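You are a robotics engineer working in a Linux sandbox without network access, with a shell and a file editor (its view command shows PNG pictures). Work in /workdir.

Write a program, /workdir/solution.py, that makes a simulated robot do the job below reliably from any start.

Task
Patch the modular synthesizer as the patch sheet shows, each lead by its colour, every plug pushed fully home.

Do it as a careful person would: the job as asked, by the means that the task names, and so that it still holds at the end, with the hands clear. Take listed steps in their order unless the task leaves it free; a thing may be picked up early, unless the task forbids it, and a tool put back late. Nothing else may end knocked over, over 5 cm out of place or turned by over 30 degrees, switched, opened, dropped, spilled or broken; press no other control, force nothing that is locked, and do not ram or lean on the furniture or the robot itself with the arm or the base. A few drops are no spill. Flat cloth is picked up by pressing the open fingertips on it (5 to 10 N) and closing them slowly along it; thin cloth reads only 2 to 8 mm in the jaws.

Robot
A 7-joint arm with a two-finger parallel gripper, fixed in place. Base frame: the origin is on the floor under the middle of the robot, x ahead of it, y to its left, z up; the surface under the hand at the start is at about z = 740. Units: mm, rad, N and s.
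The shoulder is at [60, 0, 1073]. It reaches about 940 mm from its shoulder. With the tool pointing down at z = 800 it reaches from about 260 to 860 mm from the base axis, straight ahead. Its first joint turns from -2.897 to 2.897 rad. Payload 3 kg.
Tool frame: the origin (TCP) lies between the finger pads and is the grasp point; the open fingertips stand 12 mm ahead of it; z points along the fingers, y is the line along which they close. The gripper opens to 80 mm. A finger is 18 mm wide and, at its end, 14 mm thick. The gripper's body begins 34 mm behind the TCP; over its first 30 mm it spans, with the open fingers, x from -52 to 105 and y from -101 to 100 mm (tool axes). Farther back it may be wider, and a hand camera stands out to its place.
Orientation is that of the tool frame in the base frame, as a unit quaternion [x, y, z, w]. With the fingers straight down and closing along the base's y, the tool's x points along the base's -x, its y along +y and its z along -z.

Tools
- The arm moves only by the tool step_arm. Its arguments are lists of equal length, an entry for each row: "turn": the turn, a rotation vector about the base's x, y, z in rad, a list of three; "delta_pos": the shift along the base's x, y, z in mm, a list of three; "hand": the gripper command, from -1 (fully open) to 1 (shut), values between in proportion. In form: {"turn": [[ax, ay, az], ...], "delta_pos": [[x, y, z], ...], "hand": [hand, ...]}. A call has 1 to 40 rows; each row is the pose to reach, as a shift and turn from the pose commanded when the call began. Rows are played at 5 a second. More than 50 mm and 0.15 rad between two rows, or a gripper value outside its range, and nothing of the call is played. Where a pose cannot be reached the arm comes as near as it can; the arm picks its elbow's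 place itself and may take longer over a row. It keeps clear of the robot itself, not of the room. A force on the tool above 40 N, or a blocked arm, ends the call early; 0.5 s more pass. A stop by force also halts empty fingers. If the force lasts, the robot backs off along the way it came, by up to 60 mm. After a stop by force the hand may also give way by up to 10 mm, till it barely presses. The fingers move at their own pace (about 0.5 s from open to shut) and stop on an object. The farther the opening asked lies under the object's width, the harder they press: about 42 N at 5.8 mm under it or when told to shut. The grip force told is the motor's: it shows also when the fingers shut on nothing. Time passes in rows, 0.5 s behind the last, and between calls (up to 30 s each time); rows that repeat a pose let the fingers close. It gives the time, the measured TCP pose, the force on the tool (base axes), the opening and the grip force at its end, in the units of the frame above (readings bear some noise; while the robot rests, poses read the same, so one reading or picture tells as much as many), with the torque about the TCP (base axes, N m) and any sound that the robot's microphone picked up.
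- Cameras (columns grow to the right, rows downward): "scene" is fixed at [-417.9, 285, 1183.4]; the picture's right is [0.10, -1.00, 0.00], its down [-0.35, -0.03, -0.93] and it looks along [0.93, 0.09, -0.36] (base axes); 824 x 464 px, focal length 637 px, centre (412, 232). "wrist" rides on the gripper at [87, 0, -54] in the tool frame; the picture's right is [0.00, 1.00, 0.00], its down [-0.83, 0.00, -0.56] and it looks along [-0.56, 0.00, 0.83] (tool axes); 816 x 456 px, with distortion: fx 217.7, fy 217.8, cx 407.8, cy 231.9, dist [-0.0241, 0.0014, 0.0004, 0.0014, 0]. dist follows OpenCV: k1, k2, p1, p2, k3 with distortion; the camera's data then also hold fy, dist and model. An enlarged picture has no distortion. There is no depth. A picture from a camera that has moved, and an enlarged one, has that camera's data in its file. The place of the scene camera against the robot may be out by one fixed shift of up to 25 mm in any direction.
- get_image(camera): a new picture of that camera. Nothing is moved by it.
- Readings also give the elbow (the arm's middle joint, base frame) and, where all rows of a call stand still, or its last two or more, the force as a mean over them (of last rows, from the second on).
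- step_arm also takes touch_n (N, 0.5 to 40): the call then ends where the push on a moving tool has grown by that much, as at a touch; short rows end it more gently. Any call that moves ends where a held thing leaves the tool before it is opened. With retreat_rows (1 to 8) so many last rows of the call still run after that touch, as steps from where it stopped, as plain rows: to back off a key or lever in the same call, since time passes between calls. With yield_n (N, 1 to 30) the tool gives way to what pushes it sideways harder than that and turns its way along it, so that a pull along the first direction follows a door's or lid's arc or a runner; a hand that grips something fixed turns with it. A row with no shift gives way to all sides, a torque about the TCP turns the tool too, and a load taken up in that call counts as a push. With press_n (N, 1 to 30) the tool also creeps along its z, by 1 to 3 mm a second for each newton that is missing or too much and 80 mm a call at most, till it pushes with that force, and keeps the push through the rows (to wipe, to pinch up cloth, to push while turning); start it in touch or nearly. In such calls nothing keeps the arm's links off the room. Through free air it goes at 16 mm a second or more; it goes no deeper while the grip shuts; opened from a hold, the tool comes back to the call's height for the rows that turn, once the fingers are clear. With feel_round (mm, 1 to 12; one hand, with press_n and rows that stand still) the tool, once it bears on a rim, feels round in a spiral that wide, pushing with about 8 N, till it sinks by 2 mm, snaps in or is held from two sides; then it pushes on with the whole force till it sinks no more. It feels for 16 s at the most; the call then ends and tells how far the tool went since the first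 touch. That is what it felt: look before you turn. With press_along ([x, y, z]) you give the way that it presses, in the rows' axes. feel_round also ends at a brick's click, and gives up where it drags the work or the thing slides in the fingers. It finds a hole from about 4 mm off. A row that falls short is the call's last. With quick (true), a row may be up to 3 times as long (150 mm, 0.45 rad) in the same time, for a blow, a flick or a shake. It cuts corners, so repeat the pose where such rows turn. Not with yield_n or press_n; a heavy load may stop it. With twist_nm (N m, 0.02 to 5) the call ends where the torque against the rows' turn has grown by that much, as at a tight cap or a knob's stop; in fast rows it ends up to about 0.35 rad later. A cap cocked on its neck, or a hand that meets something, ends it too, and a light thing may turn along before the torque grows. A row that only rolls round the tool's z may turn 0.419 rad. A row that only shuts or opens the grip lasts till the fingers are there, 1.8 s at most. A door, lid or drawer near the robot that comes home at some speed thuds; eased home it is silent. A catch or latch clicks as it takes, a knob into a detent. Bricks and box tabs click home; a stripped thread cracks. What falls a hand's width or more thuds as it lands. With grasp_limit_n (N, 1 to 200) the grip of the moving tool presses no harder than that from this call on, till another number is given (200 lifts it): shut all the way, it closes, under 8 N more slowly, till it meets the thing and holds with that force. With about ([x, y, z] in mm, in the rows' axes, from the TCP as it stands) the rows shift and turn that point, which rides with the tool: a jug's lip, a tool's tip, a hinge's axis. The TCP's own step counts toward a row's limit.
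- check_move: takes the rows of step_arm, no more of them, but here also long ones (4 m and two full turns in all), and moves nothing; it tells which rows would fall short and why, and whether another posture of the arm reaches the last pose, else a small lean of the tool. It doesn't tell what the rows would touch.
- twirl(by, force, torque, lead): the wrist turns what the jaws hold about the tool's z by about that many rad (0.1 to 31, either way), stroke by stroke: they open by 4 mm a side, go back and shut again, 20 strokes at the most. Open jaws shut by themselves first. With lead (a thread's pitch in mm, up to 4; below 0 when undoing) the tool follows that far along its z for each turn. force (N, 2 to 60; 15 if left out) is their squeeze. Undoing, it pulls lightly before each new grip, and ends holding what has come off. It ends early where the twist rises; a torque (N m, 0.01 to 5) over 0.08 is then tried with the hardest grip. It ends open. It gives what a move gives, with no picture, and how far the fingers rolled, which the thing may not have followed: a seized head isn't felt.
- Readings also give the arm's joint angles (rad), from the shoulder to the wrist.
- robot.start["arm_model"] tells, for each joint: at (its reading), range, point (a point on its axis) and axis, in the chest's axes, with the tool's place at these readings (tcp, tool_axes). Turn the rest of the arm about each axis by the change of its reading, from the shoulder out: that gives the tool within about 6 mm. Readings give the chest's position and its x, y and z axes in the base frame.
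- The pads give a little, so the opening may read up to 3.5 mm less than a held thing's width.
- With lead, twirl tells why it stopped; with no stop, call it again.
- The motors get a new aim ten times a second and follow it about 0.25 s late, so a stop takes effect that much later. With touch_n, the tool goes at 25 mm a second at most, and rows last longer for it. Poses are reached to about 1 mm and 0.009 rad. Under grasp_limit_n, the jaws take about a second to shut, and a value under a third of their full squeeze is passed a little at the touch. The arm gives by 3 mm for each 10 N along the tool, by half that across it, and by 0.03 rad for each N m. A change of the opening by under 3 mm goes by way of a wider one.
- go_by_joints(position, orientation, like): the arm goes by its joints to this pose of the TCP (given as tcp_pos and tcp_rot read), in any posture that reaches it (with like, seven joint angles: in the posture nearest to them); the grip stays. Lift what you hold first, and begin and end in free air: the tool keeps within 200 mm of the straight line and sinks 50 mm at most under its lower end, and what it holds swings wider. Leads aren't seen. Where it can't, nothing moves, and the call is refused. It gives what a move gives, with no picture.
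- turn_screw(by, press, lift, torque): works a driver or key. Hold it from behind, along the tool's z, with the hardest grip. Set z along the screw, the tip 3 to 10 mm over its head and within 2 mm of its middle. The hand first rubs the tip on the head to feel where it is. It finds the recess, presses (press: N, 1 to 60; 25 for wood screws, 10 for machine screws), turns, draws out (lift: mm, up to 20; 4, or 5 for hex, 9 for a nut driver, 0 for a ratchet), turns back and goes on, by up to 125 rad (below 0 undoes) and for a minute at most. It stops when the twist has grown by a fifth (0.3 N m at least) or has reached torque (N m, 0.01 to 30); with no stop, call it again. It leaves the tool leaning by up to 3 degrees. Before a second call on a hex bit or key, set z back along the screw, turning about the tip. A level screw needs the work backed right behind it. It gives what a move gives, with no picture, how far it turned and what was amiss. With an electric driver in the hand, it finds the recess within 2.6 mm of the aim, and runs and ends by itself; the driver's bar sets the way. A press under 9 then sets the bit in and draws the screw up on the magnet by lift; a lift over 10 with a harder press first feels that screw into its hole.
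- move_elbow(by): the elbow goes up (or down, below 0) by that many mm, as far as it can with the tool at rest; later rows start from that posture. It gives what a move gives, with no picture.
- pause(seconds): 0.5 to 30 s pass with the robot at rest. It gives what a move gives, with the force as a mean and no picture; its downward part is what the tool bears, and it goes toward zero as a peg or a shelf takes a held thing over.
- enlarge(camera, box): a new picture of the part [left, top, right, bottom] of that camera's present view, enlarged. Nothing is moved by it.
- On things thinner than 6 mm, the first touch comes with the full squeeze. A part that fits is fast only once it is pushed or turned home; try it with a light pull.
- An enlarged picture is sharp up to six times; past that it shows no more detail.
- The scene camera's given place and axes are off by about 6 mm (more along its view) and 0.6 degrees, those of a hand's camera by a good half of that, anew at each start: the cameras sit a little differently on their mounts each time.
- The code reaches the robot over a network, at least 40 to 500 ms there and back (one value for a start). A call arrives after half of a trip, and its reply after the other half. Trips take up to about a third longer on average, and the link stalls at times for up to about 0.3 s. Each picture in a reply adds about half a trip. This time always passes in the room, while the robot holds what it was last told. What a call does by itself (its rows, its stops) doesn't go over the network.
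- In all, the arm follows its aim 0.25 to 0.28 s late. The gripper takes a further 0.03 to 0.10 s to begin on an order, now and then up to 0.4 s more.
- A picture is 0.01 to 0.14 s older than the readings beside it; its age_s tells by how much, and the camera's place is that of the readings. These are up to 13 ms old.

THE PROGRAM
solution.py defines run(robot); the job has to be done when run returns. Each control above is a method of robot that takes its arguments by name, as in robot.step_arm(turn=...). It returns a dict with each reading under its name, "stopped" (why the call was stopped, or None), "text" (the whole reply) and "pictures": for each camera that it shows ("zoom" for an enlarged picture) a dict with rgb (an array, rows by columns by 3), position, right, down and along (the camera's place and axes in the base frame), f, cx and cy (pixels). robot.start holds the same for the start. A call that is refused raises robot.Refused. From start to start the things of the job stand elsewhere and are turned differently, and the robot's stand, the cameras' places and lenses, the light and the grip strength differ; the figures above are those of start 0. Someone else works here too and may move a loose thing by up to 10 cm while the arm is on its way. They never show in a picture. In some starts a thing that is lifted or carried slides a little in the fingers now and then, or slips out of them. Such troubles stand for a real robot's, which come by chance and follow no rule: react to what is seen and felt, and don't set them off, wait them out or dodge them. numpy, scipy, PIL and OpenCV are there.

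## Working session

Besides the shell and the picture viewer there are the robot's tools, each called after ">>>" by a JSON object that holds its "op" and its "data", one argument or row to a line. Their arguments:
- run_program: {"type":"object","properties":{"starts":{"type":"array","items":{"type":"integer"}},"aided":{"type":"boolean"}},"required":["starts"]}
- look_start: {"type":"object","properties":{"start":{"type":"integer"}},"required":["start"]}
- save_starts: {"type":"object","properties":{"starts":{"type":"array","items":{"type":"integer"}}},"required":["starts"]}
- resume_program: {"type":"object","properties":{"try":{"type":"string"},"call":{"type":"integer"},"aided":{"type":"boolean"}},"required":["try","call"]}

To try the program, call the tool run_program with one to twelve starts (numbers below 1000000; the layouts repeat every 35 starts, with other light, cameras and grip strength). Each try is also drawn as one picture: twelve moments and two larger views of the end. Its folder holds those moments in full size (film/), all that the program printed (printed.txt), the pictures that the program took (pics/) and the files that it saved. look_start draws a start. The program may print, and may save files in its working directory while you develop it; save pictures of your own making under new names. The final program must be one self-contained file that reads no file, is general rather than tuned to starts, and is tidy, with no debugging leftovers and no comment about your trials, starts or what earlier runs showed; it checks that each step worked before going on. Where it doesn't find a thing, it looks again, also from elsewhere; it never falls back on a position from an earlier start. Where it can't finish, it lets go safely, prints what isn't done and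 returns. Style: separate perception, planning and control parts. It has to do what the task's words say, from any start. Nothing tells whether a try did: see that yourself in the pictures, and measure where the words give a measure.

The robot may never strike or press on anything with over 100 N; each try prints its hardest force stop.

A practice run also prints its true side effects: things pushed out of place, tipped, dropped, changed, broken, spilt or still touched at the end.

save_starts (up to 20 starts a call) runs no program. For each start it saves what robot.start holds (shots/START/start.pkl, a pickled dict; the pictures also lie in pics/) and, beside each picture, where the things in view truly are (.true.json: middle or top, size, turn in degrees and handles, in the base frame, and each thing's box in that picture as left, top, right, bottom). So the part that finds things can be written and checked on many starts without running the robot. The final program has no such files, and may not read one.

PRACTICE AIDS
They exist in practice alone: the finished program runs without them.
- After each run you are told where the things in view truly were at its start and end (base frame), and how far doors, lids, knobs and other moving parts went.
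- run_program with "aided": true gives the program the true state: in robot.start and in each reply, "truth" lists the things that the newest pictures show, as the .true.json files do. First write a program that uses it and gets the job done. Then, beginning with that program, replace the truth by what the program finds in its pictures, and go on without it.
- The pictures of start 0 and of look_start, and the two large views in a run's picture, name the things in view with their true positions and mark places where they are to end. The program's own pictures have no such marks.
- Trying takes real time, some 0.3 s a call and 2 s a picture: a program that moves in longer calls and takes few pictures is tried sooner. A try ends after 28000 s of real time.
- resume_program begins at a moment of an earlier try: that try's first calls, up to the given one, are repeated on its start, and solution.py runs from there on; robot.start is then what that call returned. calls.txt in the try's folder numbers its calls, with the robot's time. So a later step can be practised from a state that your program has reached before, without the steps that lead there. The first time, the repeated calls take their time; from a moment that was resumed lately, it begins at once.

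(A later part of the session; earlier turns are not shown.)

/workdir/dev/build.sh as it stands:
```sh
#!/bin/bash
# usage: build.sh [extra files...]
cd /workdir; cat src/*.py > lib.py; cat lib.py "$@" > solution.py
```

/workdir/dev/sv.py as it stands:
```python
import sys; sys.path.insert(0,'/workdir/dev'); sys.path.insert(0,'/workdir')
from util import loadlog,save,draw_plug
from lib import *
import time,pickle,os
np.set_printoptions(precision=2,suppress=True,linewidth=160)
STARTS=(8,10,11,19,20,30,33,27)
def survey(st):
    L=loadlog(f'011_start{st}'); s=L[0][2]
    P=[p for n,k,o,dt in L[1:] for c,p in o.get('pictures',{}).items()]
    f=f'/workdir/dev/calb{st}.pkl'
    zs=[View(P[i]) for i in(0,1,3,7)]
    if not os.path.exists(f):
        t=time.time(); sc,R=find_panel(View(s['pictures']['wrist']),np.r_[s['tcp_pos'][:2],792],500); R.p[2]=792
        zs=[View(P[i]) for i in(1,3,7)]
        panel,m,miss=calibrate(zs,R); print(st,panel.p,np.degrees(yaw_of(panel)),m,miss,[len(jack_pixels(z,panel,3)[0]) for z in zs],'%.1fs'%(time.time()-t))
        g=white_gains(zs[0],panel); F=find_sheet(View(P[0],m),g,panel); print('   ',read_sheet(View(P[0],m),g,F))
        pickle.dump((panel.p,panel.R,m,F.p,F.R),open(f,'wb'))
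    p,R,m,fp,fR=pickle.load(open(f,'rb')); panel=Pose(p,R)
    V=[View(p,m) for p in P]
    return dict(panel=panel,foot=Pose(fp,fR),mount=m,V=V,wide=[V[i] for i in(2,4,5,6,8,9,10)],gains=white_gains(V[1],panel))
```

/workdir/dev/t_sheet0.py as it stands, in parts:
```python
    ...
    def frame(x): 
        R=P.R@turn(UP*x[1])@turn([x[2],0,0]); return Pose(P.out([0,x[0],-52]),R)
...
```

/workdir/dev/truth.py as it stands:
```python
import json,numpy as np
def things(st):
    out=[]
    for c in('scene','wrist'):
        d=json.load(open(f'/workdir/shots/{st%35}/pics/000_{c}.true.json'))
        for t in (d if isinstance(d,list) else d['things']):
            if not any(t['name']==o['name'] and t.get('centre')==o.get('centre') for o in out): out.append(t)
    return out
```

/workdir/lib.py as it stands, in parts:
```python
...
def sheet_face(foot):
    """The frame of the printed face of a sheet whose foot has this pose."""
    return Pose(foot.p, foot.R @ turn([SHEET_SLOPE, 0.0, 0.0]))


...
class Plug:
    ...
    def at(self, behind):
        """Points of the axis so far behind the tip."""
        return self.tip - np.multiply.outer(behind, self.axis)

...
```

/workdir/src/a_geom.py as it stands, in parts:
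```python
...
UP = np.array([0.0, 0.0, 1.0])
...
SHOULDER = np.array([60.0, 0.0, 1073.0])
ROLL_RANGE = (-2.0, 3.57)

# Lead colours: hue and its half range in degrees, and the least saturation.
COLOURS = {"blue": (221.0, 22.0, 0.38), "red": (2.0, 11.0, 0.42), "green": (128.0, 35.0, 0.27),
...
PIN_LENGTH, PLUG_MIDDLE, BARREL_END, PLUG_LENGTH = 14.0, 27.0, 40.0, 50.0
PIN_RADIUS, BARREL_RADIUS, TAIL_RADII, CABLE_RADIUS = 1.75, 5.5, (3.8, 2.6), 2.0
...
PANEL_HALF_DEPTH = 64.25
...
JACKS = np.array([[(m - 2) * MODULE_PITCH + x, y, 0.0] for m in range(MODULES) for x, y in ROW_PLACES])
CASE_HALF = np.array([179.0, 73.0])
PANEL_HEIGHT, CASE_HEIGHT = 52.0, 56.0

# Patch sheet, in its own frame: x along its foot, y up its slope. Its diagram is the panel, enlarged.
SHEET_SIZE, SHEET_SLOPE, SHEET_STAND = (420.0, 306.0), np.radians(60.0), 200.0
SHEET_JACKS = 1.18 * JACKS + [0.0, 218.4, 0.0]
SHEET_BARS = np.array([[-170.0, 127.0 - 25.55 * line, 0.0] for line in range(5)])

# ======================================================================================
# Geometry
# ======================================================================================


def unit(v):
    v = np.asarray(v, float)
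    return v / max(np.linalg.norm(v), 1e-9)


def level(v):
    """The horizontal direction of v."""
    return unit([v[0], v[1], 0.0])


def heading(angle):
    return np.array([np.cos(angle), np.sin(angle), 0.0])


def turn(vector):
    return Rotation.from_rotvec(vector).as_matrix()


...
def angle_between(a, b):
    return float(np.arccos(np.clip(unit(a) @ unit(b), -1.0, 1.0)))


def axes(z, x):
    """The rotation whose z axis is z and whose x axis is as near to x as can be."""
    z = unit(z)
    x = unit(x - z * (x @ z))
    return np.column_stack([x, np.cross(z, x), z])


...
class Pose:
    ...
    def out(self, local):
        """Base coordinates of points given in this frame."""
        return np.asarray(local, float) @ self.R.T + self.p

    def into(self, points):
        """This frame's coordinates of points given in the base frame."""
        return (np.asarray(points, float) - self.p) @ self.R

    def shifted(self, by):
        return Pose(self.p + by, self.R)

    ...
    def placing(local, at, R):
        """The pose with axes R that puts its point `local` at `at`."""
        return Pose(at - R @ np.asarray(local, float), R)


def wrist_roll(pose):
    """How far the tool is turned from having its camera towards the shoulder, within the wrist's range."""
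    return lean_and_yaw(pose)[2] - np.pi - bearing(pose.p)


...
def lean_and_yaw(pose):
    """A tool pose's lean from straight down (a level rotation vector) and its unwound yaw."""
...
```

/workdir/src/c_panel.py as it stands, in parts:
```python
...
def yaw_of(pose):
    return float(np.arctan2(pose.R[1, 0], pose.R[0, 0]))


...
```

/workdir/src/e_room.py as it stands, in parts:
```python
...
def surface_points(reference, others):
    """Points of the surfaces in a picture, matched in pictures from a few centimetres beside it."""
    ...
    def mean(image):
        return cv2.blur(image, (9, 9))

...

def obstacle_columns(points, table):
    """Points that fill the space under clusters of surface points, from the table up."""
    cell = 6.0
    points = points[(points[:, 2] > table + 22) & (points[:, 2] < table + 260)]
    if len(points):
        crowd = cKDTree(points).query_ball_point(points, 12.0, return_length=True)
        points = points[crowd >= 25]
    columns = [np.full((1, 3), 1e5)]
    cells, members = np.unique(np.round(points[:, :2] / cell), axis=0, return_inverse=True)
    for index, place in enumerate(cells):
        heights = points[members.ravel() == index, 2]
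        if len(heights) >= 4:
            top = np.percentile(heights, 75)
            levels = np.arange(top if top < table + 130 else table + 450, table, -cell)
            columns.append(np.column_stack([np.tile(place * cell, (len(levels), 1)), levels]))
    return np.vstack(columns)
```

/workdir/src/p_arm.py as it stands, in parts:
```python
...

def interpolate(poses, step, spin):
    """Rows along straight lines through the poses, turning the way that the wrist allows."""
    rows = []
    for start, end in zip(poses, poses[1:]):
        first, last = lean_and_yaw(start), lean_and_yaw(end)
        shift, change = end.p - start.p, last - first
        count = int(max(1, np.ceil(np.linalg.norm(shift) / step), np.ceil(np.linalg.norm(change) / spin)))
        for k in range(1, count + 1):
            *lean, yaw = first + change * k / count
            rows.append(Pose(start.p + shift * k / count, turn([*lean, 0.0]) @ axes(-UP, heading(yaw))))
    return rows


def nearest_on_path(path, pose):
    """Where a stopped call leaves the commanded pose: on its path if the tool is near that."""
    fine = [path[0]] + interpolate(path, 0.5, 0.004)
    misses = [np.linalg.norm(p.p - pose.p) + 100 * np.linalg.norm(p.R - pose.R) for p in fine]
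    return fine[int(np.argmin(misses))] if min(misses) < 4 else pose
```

View /workdir/v/x.png

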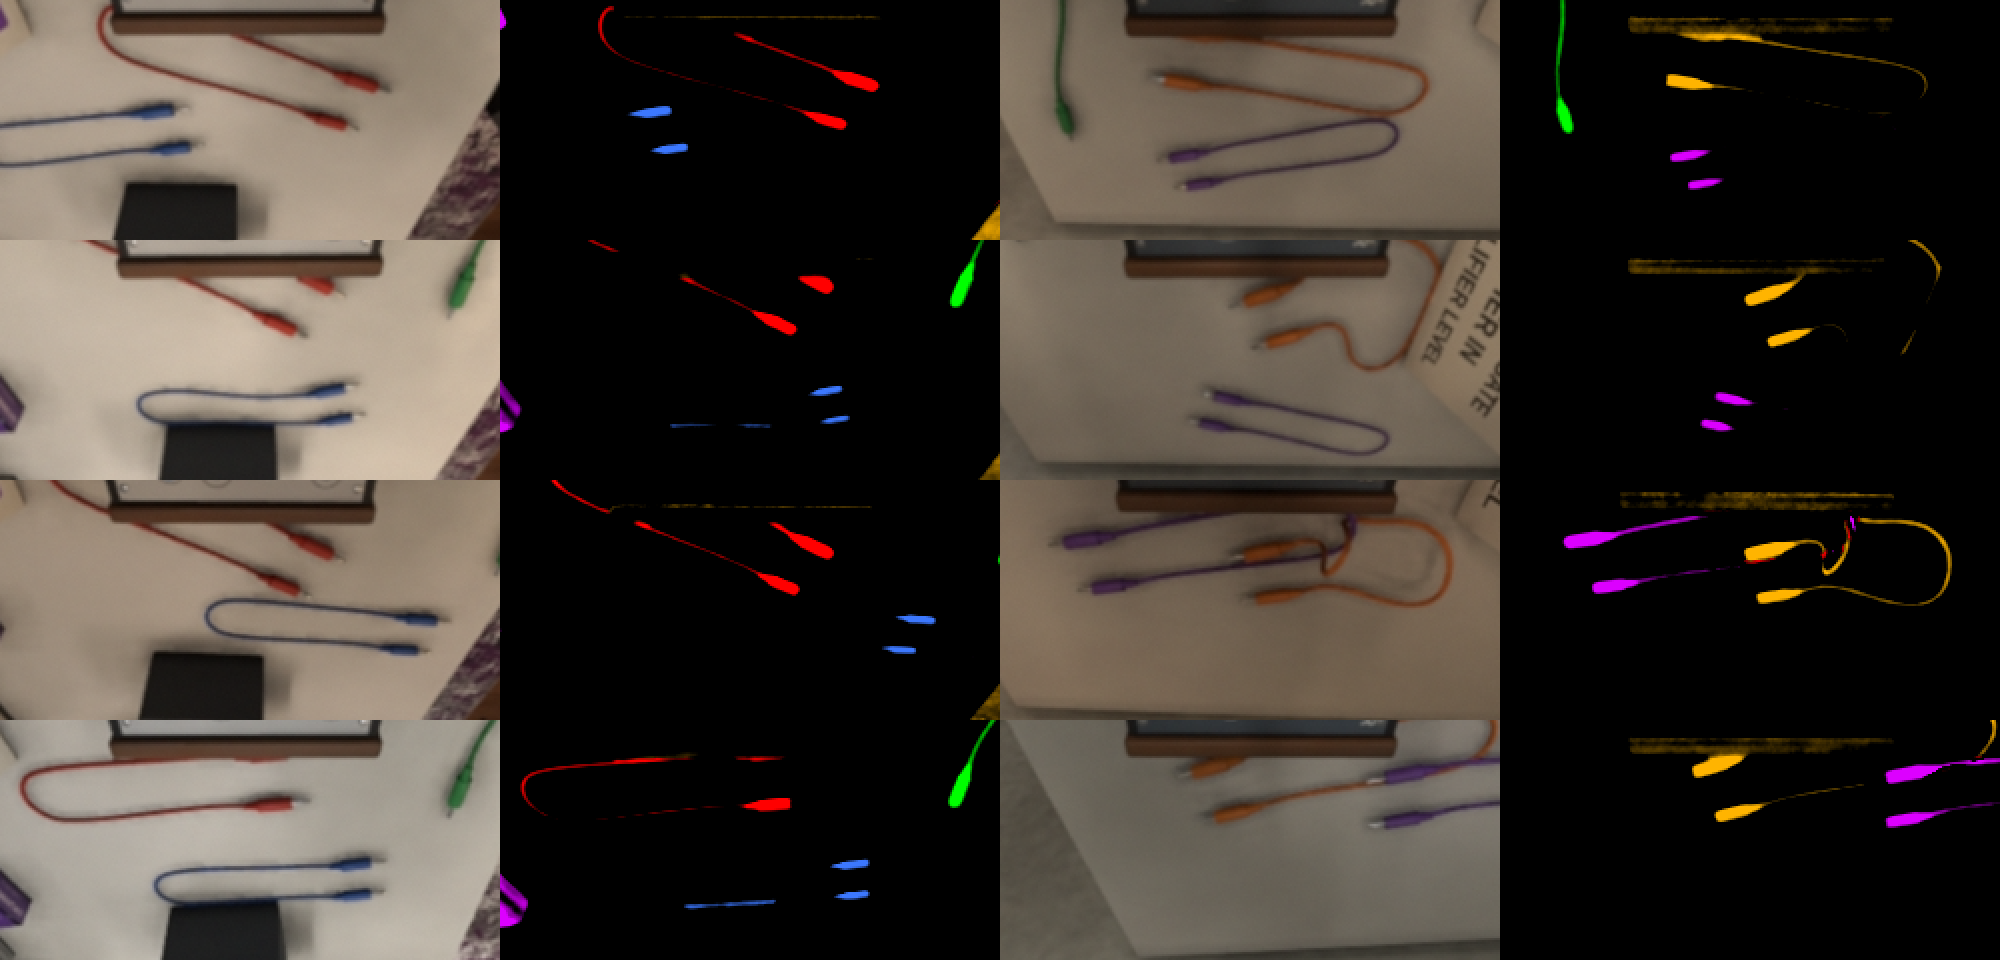

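```bash
cd /workdir; cat > src/k_room.py <<'EOF'


# ======================================================================================
# Planning: room for the hand
# ======================================================================================


def lattice(xs, ys, zs):
    return np.array(list(itertools.product(xs, ys, zs)), float)


def fingertips(opening):
    """The corners and edges of the fingers' ends, in the tool frame."""
    inner = opening / 2
    return lattice((-9, 0, 9), (-inner - 14, -inner - 7, -inner, inner, inner + 7, inner + 14), (FINGER_END,))


def hand_points(opening):
    """Points on the undersides of the fingers, the gripper, its camera and the wrist, in the tool frame."""
    flanks = [lattice((-9, 9), (-opening / 2 - out, opening / 2 + out), (z,)) for out, z in ((16, 0), (21, -14), (26, -28))]
    camera = [lattice((x,), (-15, -5, 5, 15), (z,)) for x, z in
              ((35, -66), (48, -66), (61, -66), (75, -61), (86, -54), (97, -47), (105, -58), (111, -72))]
    wrist = [60 * heading(angle) + UP * z for angle in np.arange(0, 6.2, np.pi / 6) for z in (-130, -190, -250)]
    return np.vstack([fingertips(opening), *flanks, *camera, wrist,
                      lattice((-20, -7, 7, 20), np.linspace(-102, 102, 21), (-34,)),
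                      lattice((-22, 22), (-102, -60, 60, 102), (-65, -100)),
                      lattice((-52, -40, -28), np.linspace(-30, 30, 6), (-50,))])


def box_distance(points, low, high):
    """The distance from an axis-parallel box; below zero inside it."""
    beyond = np.maximum(np.subtract(low, points), points - high)
    return np.linalg.norm(np.maximum(beyond, 0), axis=-1) + np.minimum(beyond.max(-1), 0)


class Room:
    """What is known to stand on and around the table."""

    def __init__(self, panel, sheet):
        self.panel, self.sheet = panel, sheet
        self.table = panel.p[2] - PANEL_HEIGHT
        self.plugged = {}                   # jack: colour of the plug in it
        self.others = cKDTree(np.full((1, 3), 1e5))

    def add_surfaces(self, points):
        """Takes as obstacles those surface points that are not the synthesizer's, the sheet's or the arm's."""
        unknown = (np.minimum(self.from_case(points), self.from_sheet(points)) > 22) & (np.linalg.norm(points[:, :2], axis=1) > 230)
        self.others = cKDTree(obstacle_columns(points[unknown], self.table))

    def from_case(self, points):
        local = np.abs(self.panel.into(points) + UP * 200) - UP * 200
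        rim = CASE_HEIGHT - PANEL_HEIGHT
        return np.min([box_distance(local, [-99, -99, -200], [CASE_HALF[0], CASE_FRONT, 0]),
                       box_distance(local, [CASE_HALF[0] - 14, -99, -200], [*CASE_HALF, rim]),
                       box_distance(local, [-99, PANEL_HALF_DEPTH, -200], [CASE_HALF[0], CASE_FRONT, rim])], axis=0)

    def from_sheet(self, points):
        top = SHEET_SIZE[1] * np.sin(SHEET_SLOPE)
        around = box_distance(self.sheet.into(points), [-SHEET_SIZE[0] / 2, 0, -200], [SHEET_SIZE[0] / 2, SHEET_STAND, top])
        return np.maximum(around, sheet_face(self.sheet).into(points)[..., 2]) - 3

    def distance(self, points, ignore=None):
        """How far points are from everything but the table, the loose leads and the plug in jack `ignore`."""
        local = self.panel.into(points)
        nearest = np.min([self.from_case(points), self.from_sheet(points), box_distance(local, *KNOB_STRIP),
                          self.others.query(points, distance_upper_bound=45.0)[0] - 3], axis=0)
        for jack in self.plugged.keys() - {ignore}:
            top = JACKS[jack] + UP * (PLUG_LENGTH - PIN_LENGTH)
            nearest = np.minimum(nearest, box_distance(local, JACKS[jack], top) - BARREL_RADIUS - 1)
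        return np.minimum(nearest, 40.0)

    def clearance(self, poses, points, ignore=None):
        """For each pose, the least distance that these points of the tool keep."""
        return self.distance(np.array([pose.out(points) for pose in poses]), ignore).min(1)

    def floor(self, point):
        """The height of what lies under a point: the panel or the table."""
        return self.panel.p[2] if np.all(np.abs(self.panel.into(point)[:2]) < CASE_HALF) else self.table

    def hides(self, eye, point):
        return bool(self.distance(np.linspace(point + 4 * unit(eye - point), eye, 60)).min() < 0)


def strain(pose):
    """Zero where the arm reaches a pose with ease, and over 1 where it does not reach it."""
    wrist = pose.out([0, 0, -207.0]) - SHOULDER
    down = wrist @ pose.R[:, 2]
    stretch = np.hypot(np.sqrt(max(wrist @ wrist - down ** 2, 0.0)) - 88.0, down)
    roll = wrist_roll(pose)
    return max(0.0, (stretch - 690) / 30, (330 - np.linalg.norm(pose.p[:2])) / 60,
               1 + (ROLL_RANGE[0] - roll) / 0.25, 1 + (roll - ROLL_RANGE[1]) / 0.25)


def turning(start, end):
    return float(np.linalg.norm(lean_and_yaw(end) - lean_and_yaw(start)))


def route(room, start, end, points):
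    """Waypoints from one pose in free air to another, on the first way that keeps these tool points clear."""
    def lifted(pose, height):
        return pose.shifted(UP * max(0.0, room.panel.p[2] + height - pose.p[2]))

    ways = []
    for height in (CRUISE, CRUISE + 60, CRUISE + 150):
        first, last = lifted(start, height), lifted(end, height)
        between = room.panel.into((first.p + last.p) / 2)
        hub = room.panel.out([np.clip(between[0], -200, 200), -70.0, between[2]])
        ways += [[first, last, end], [first, Pose(hub, first.R), Pose(hub, last.R), last, end]]
    need = min(12.0, room.clearance([start, end], points).min() - 1)
    kept = []
    for way in ways:
        kept.append(room.clearance(interpolate([start, *way], 20.0, 0.15), points).min())
        if kept[-1] >= need:
            return way
    return ways[int(np.argmax(kept))]


def viewpoints(room, target, start, facing=None):
    """Two poses side by side from which the hand camera looks down on a point of the table."""
    yaws = np.r_[yaw_of(start if facing is None else Pose(target, axes(-UP, facing))) + np.radians(np.arange(0, 360, 30))]
    points, options = hand_points(LOOKING_OPENING), []
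    around = target + lattice((-25, 25), (-25, 25), (0,))
    around = np.vstack([target, around[room.distance(around) > 6]])
    for yaw, back in itertools.product(yaws, (30.0, 0.0, 75.0)):
        R = axes(-UP, heading(yaw))
        poses = [Pose(np.r_[target[:2], room.table + 175] + R @ [-back, aside, 0], R) for aside in (-110, -50, 0, 50, 110)]
        hidden = [np.mean([room.hides(pose.out(CAMERA_PLACE), point) for point in around]) for pose in poses]
        costs = [6 * blind + 10 * (strain(pose) > 1) + 0.5 * strain(pose) + max(0.0, 20 - kept)
                 for pose, blind, kept in zip(poses, hidden, room.clearance(poses, points))]
        cost = 0.4 * angle_between(R[:, 0], heading(yaws[0])) + abs(back - 30) / 100
        for first, second, extra in ((1, 3, 0.0), (0, 2, 0.3), (2, 4, 0.3)):
            options.append((cost + extra + costs[first] + costs[second], [poses[first], poses[second]]))
    return sorted(min(options, key=lambda option: option[0])[1], key=lambda pose: np.linalg.norm(pose.p - start.p))
EOF
cat > src/l_grasp.py <<'EOF'


# ======================================================================================
# Planning: grasps, the roll against the case, and laying a lead out
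# ======================================================================================


@dataclass
class Grasp:
    pose: Pose
    opening: float
    held: Plug                  # the plug in the tool frame, once the jaws are shut
    grounded: bool              # whether the fingertips go down to what the plug lies on
    cost: float


def grasp_shape(plug, floor, twist, roll, pitch):
    """The grasp of a lying plug, tip towards the camera, with the hand so turned from plumb and square."""
    R = axes(-UP, turn(UP * twist) @ level(plug.axis)) @ turn([roll, 0, 0]) @ turn([0, pitch, 0])
    opening = (22.0 if abs(roll) < 0.11 else 19.0) + 26 * abs(np.tan(twist))
    axis = unit((plug.axis @ R) * [1, 0, 1])
    ahead = 3.0 - 12 * np.clip(axis[2], 0, 0.3)
    lowest = -(fingertips(opening) @ R[2]).min()
    deepest = (floor + lowest - plug.at(GRIP_PLACE)[2] + ahead * R[2, 0]) / -R[2, 2]
    depth = max(deepest, 6.5)
    behind = GRIP_PLACE - max(0.0, depth - 7.5) - 8 * abs(np.sin(twist))
    pinch = np.array([ahead, 0.0, depth])
    cost = (0.4 * max(0.0, depth - 8)) ** 2 + (twist / 0.6) ** 2 + (roll / 0.3) ** 2 + (pitch / 0.5) ** 2
    return Grasp(Pose.placing(pinch, plug.at(behind), R), opening, Plug(pinch + behind * axis, axis), deepest > 4.5,
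                 cost + 10 * max(0.0, -axis[2] - 0.1) + (np.inf if depth > DEEPEST_PINCH else 0.0))


def plan_grasp(room, plug, clutter=None, rolls=(0, 3, 5, 7, 9, 11), twists=(0, 15, 30, 45), pitches=(-10, 0, 12, 22)):
    """The best grasp of a loose plug that leaves the hand room, or None. `clutter` tells where other leads lie."""
    def both_ways(angles):
        return np.radians(sorted({sign * angle for angle in angles for sign in (-1, 1)}))

    floor, best = room.floor(plug.middle), None
    shapes = [grasp_shape(plug, floor, *angles) for angles in itertools.product(both_ways(twists), both_ways(rolls), np.radians(pitches))]
    for grasp in sorted(shapes, key=lambda shape: shape.cost):
        if grasp.cost >= (best.cost if best else np.inf):
            break
        effort = strain(grasp.pose)
        if effort > 1:
            continue
        points = grasp.pose.out(hand_points(grasp.opening))
        points[:, 2] = np.maximum(points[:, 2], floor + 5)
        kept = room.distance(points).min()
        if kept < 1.0:
            continue
        grasp.cost += effort + 0.25 * max(0.0, 6 - kept)
        if clutter is not None:
            sweep = np.linspace(8, grasp.opening / 2 + 15, 10)
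            grasp.cost += 6 * clutter(grasp.pose.out(lattice((-10, -5, 0, 5, 10), np.r_[-sweep, sweep], (FINGER_END - 2,)))).mean()
        if best is None or grasp.cost < best.cost:
            best = grasp
    return best


def dip_of(held):
    """How far a held plug points from the tool's x towards its z."""
    return float(np.arctan2(held.axis[2], held.axis[0]))


def pinch_of(held):
    """The middle of the part of a held plug's barrel that lies between the pads, as a distance from its tip."""
    behind = np.linspace(PIN_LENGTH, BARREL_END, 53)
    gaps = box_distance(held.at(behind) * [1, 0, 1], [-9, -1, -10], [9, 1, FINGER_END])
    return float(behind[gaps <= max(gaps.min(), 0.0)].mean())


def roll_path(held, contact, inward):
    """Poses that stand a held plug upright about its tip, which rests at `contact` on a wall that it faces."""
    dip, reach = dip_of(held), pinch_of(held) + 1.0
    pinch, tilt = held.at(reach), max(0.0, ROLL_START - dip)
    square = axes(-UP, inward)
    poses = []
    for share in np.linspace(0, 1, 16):
        angle = dip + tilt + share * (ROLL_END - dip - tilt)
        radius = reach - 2.5 * min(1.0, 1.75 * share)
        place = contact + radius * (UP * np.sin(angle) - inward * np.cos(angle))
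        poses.append(Pose.placing(pinch, place, square @ turn([0, -tilt * (1 - share), 0])))
    return poses


def plan_roll(room, held, start, jack, anchor):
    """The best place on the case to stand a held plug upright, with the lead's other end at `anchor`.

    Gives the contact and the way into the wall, both in the panel's frame.
    """
    walls = [([side * CASE_HALF[0], y, -6.0], [-side, 0.0, 0.0]) for side in (-1, 1) for y in (-45, -58, -30, -15, 0, 20)]
    walls += [([x, -CASE_FRONT, -6.0], [0.0, 1.0, 0.0]) for x in range(-140, 141, 35)]
    points, options = hand_points(12.0), []
    for index, (contact, inward) in enumerate(walls):
        way = room.panel.R @ inward
        path = roll_path(held, room.panel.out(contact), way)
        poses = [path[0].shifted(-12 * way), *path[::3]]
        cost = 0.5 * max(0.0, 8 - room.clearance(poses, points).min()) + 10 * (strain(path[0]) > 1) + strain(path[0])
        cost += (np.linalg.norm(path[0].p - start.p) + 2 * np.linalg.norm(contact - JACKS[jack])) / 500 + 0.15 * turning(start, path[0])
        cost += 0.02 * (index % 6) + 1.5 * (inward[1] > 0)
        if anchor is not None:
            cost += max(0.0, np.linalg.norm(path[0].p - anchor) - SLACK_REACH) / 15
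        options.append((cost, np.array(contact, float), np.array(inward)))
    return min(options, key=lambda option: option[0])[1:]


def plan_insertion(room, held, jack, start):
    """The tool's axes for pushing a held plug plumb into a jack, with room for the fingers to open."""
    points, options = hand_points(RELEASE_OPENING), []
    home = room.panel.out(JACKS[jack] - UP * PIN_LENGTH)
    for yaw in yaw_of(room.panel) + np.radians(np.arange(0, 360, 15)):
        pose = Pose.placing(held.tip, home, plumb(held, heading(yaw)))
        kept = room.clearance([pose], points, jack)[0]
        options.append((max(0.0, 10 - kept) + 10 * (strain(pose) > 1) + strain(pose) + turning(start, pose), pose.R))
    return min(options, key=lambda option: option[0])[1]


def plumb(held, facing):
    """The tool's axes, with its x towards `facing`, that point a held plug straight down."""
    return axes(-UP, facing) @ axes(held.axis, np.array([1.0, 0.0, 0.0])).T
EOF
python3 - <<'EOF'
s=open('/workdir/src/a_geom.py').read()
s=s.replace('''PANEL_HEIGHT, CASE_HEIGHT = 52.0, 56.0
''','''CASE_FRONT, PANEL_HEIGHT, CASE_HEIGHT = 69.0, 52.0, 56.0
KNOB_STRIP = ([-160.0, 27.0, 0.0], [160.0, 43.0, 5.0])
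''')
s=s.replace('''# Lead colours''','''FINGER_END = 12.0
CAMERA_PLACE = np.array([87.0, 0.0, -54.0])

# Lead colours''').replace("ROLL_RANGE = (-2.0, 3.57)\n\n","ROLL_RANGE = (-2.0, 3.57)\n")
s=s.replace('''for line in range(5)])
''','''for line in range(5)])

# Handling.
CRUISE = 125.0                              # the tool's height over the panel between places
LOOKING_OPENING, RELEASE_OPENING = 22.0, 20.0
GRIP_PLACE = 37.0                           # where the pads pinch a plug, from its tip
DEEPEST_PINCH = 11.2                        # how near the fingers' end its axis may lie, as the tool's z
LIGHT_GRIP, CARRYING_GRIP, HARD_GRIP = 6.0, 20.0, 200.0
ROLL_START, ROLL_END = np.radians([12.0, 85.0])
SLACK_REACH = 270.0                         # how far apart a lead's ends can be without pulling
''')
open('/workdir/src/a_geom.py','w').write(s)
s=open('/workdir/src/e_room.py').read()
a=s.index("def obstacle_columns")
s=s[:a]+'''def obstacle_columns(points, table):
    """Points that fill the space under clusters of surface points. Tall ones count as walls, without gaps."""
    cell = 6.0
    points = points[(points[:, 2] > table + 22) & (points[:, 2] < table + 260)]
    points = points[cKDTree(points).query_ball_point(points, 12.0, return_length=True) >= 25]
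    cells, members, counts = np.unique(np.round(points[:, :2] / cell), axis=0, return_inverse=True, return_counts=True)
    tops = [(place * cell, np.percentile(points[members.ravel() == index, 2], 75))
            for index, place in enumerate(cells) if counts[index] >= 4]
    posts = np.reshape([place for place, top in tops if top > table + 100], (-1, 2))
    posts = posts[np.unique(np.round(posts / 30), axis=0, return_index=True)[1]]
    spans = [np.linspace(posts[first], posts[second], 25) for first, second in cKDTree(posts).query_pairs(170.0)]
    tops += [(place * cell, np.inf) for place in np.unique(np.round(np.reshape(spans, (-1, 2)) / cell), axis=0)]
    columns = [[*place, height] for place, top in tops
               for height in np.arange(top if top < table + 130 else table + 450, table, -cell)]
    return np.array(columns + [[1e5] * 3])
'''
open('/workdir/src/e_room.py','w').write(s)
EOF
mv src/p_arm.py src/p_arm.py.tmp; python3 - <<'EOF'
s=open('/workdir/src/p_arm.py.tmp').read()
a=s.index("def interpolate"); b=s.index("def nearest_on_path")
open('/workdir/src/a_geom.py','a').write("\n\n"+s[a:b].rstrip()+"\n")
open('/workdir/src/p_arm.py','w').write(s[:a]+s[b:].rstrip()+"\n")
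EOF
rm src/p_arm.py.tmp; dev/build.sh; cat > dev/t_grasp.py <<'EOF'
from sv import *
from truth import things
def mkroom(S):
    room=Room(S['panel'],S['foot']); V=S['V']; room.add_surfaces(np.vstack([surface_points(V[4],V[5:7]),surface_points(V[8],V[9:11])])); return room
if __name__=='__main__':
  for st in STARTS:
    S=survey(st); P=S['panel']; room=mkroom(S); T=things(st); out=[]; t0=time.time()
    for c,js in {'blue': (0, 3), 'red': (5, 6), 'green': (1, 9), 'orange': (8, 12), 'purple': (11, 13)}.items():
        lead=[t for t in T if t['name']==c+' patch lead']
        for t in T:
            if t['name']==c+' patch plug':
                a=heading(np.radians(t['yaw']+90)); ctr=np.array(t['centre'],float); ctr[2]=room.table+5.5
                ref=np.array(lead[0]['centre']) if lead else ctr+P.R[:,1]*100
                if a@(ctr-ref)<0: a=-a
                p=Plug(ctr+25*a,a); g=plan_grasp(room,p)
                out.append(f"{c[0]}:{room.distance(p.at(37.)[None])[0]:.0f}/"+('none' if g is None else f"{g.cost:.1f}(z{g.held.at(pinch_of(g.held))[2]:.1f},tw{np.degrees(angle_between(level(g.pose.R[:,0]),a)):.0f},p{np.degrees(dip_of(g.held)):.0f})"))
        for j in js: room.plugged[j]=c
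    print(st,*out,'%.1fs'%(time.time()-t0))
  t0=time.time(); vp=viewpoints(room,p.middle,Pose(P.out([0,0,150]),axes(-UP,-P.R[:,1])),p.axis); print([P.into(v.p) for v in vp],P.into(p.middle),time.time()-t0)
  h=Plug(np.array([40,0,7.5]),np.array([1.,0,0])); t0=time.time(); print(plan_roll(room,h,vp[0],13,None),time.time()-t0, pinch_of(h))
  pp=roll_path(h,P.out([179,-45,-6]),-P.R[:,0]); print(P.into(pp[0].p),pp[0].R[:,0]@P.R,P.into(pp[-1].p),P.into(pp[0].out(h.tip)))
EOF
timeout 500 python3 -u dev/t_grasp.py
```

```text
8 b:40/3.6(z9.8,tw44,p-7) b:40/0.9(z8.2,tw30,p2) r:40/0.0(z6.5,tw0,p0) r:40/0.2(z7.8,tw0,p0) g:40/2.3(z10.8,tw15,p-2) g:40/0.0(z6.5,tw0,p0) o:40/1.0(z10.2,tw0,p-0) p:40/0.0(z6.5,tw0,p0) p:40/0.9(z8.2,tw30,p-2) 0.4s
10 b:40/0.0(z6.5,tw0,p0) b:40/0.0(z6.5,tw0,p0) r:40/0.0(z6.5,tw0,p0) r:40/0.0(z6.5,tw0,p0) g:40/0.0(z6.5,tw0,p0) g:40/0.0(z6.5,tw0,p0) o:30/3.0(z11.0,tw0,p-0) o:40/1.6(z9.4,tw29,p-8) p:40/0.0(z6.5,tw0,p0) p:40/0.0(z6.5,tw0,p0) 0.4s
11 b:36/2.0(z9.0,tw16,p-11) b:40/0.1(z6.5,tw0,p0) r:40/0.8(z6.5,tw30,p0) r:34/1.8(z6.5,tw45,p0) g:40/0.6(z6.5,tw15,p0) g:40/1.0(z10.2,tw0,p0) o:40/0.8(z6.5,tw30,p0) p:40/0.0(z6.5,tw0,p0) p:40/0.8(z8.2,tw30,p2) 0.4s
19 b:40/0.0(z6.5,tw0,p0) b:40/0.0(z6.5,tw0,p0) r:40/0.8(z6.5,tw30,p0) r:28/2.4(z9.4,tw29,p-8) g:40/1.9(z10.7,tw15,p2) g:40/0.0(z6.5,tw0,p0) o:34/2.7(z11.0,tw0,p0) o:40/0.8(z6.5,tw30,p0) p:40/0.0(z6.5,tw0,p0) p:40/0.0(z6.5,tw0,p0) 0.4s
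20 b:40/1.4(z9.4,tw30,p-3) b:40/1.8(z10.2,tw0,p0) r:40/0.8(z6.5,tw30,p0) r:37/2.2(z10.2,tw0,p0) g:40/0.2(z6.5,tw15,p0) g:30/3.0(z11.0,tw0,p-0) o:40/1.8(z8.4,tw45,p3) o:40/0.7(z9.3,tw0,p0) p:40/0.0(z6.5,tw0,p0) p:40/0.0(z6.5,tw0,p0) 0.5s
30 b:22/none b:40/1.9(z8.3,tw45,p12) r:40/0.8(z6.5,tw30,p0) r:40/1.7(z6.5,tw45,p0) g:40/0.2(z6.5,tw15,p0) g:40/0.7(z9.3,tw0,p0) o:40/0.2(z8.0,tw15,p1) o:40/0.2(z6.5,tw15,p0) p:40/0.0(z6.5,tw0,p0) p:40/0.0(z6.5,tw0,p0) 0.4s
33 b:40/0.0(z6.5,tw0,p0) b:40/0.0(z6.5,tw0,p0) r:40/0.2(z6.5,tw15,p0) r:40/0.8(z6.5,tw30,p0) g:40/0.0(z6.5,tw0,p0) g:40/0.0(z6.5,tw0,p0) o:37/2.9(z9.8,tw15,p-2) o:40/1.7(z9.0,tw14,p-9) p:40/0.0(z6.5,tw0,p0) p:40/0.0(z6.5,tw0,p0) 0.3s
27 b:35/1.1(z8.7,tw0,p0) b:40/0.0(z7.8,tw0,p-0) r:40/1.0(z10.2,tw0,p0) r:34/none g:40/0.2(z6.5,tw15,p0) g:40/1.0(z10.2,tw0,p-0) o:39/2.2(z10.2,tw0,p0) o:40/1.0(z10.2,tw0,p0) p:40/0.2(z6.5,tw15,p0) p:40/0.0(z6.5,tw0,p0) 0.5s
[array([215.54, 133.55, 123.  ]), array([312.53, 157.92, 123.  ])] [271.35 116.64 -46.5 ] 0.7267727851867676
(array([179., -30.,  -6.]), array([-1.,  0.,  0.])) 0.12800240516662598 35.5
[216.57 -45.     9.65] [-0.98 -0.   -0.21] [185.46 -45.    35.37] [179. -45.  -6.]
```

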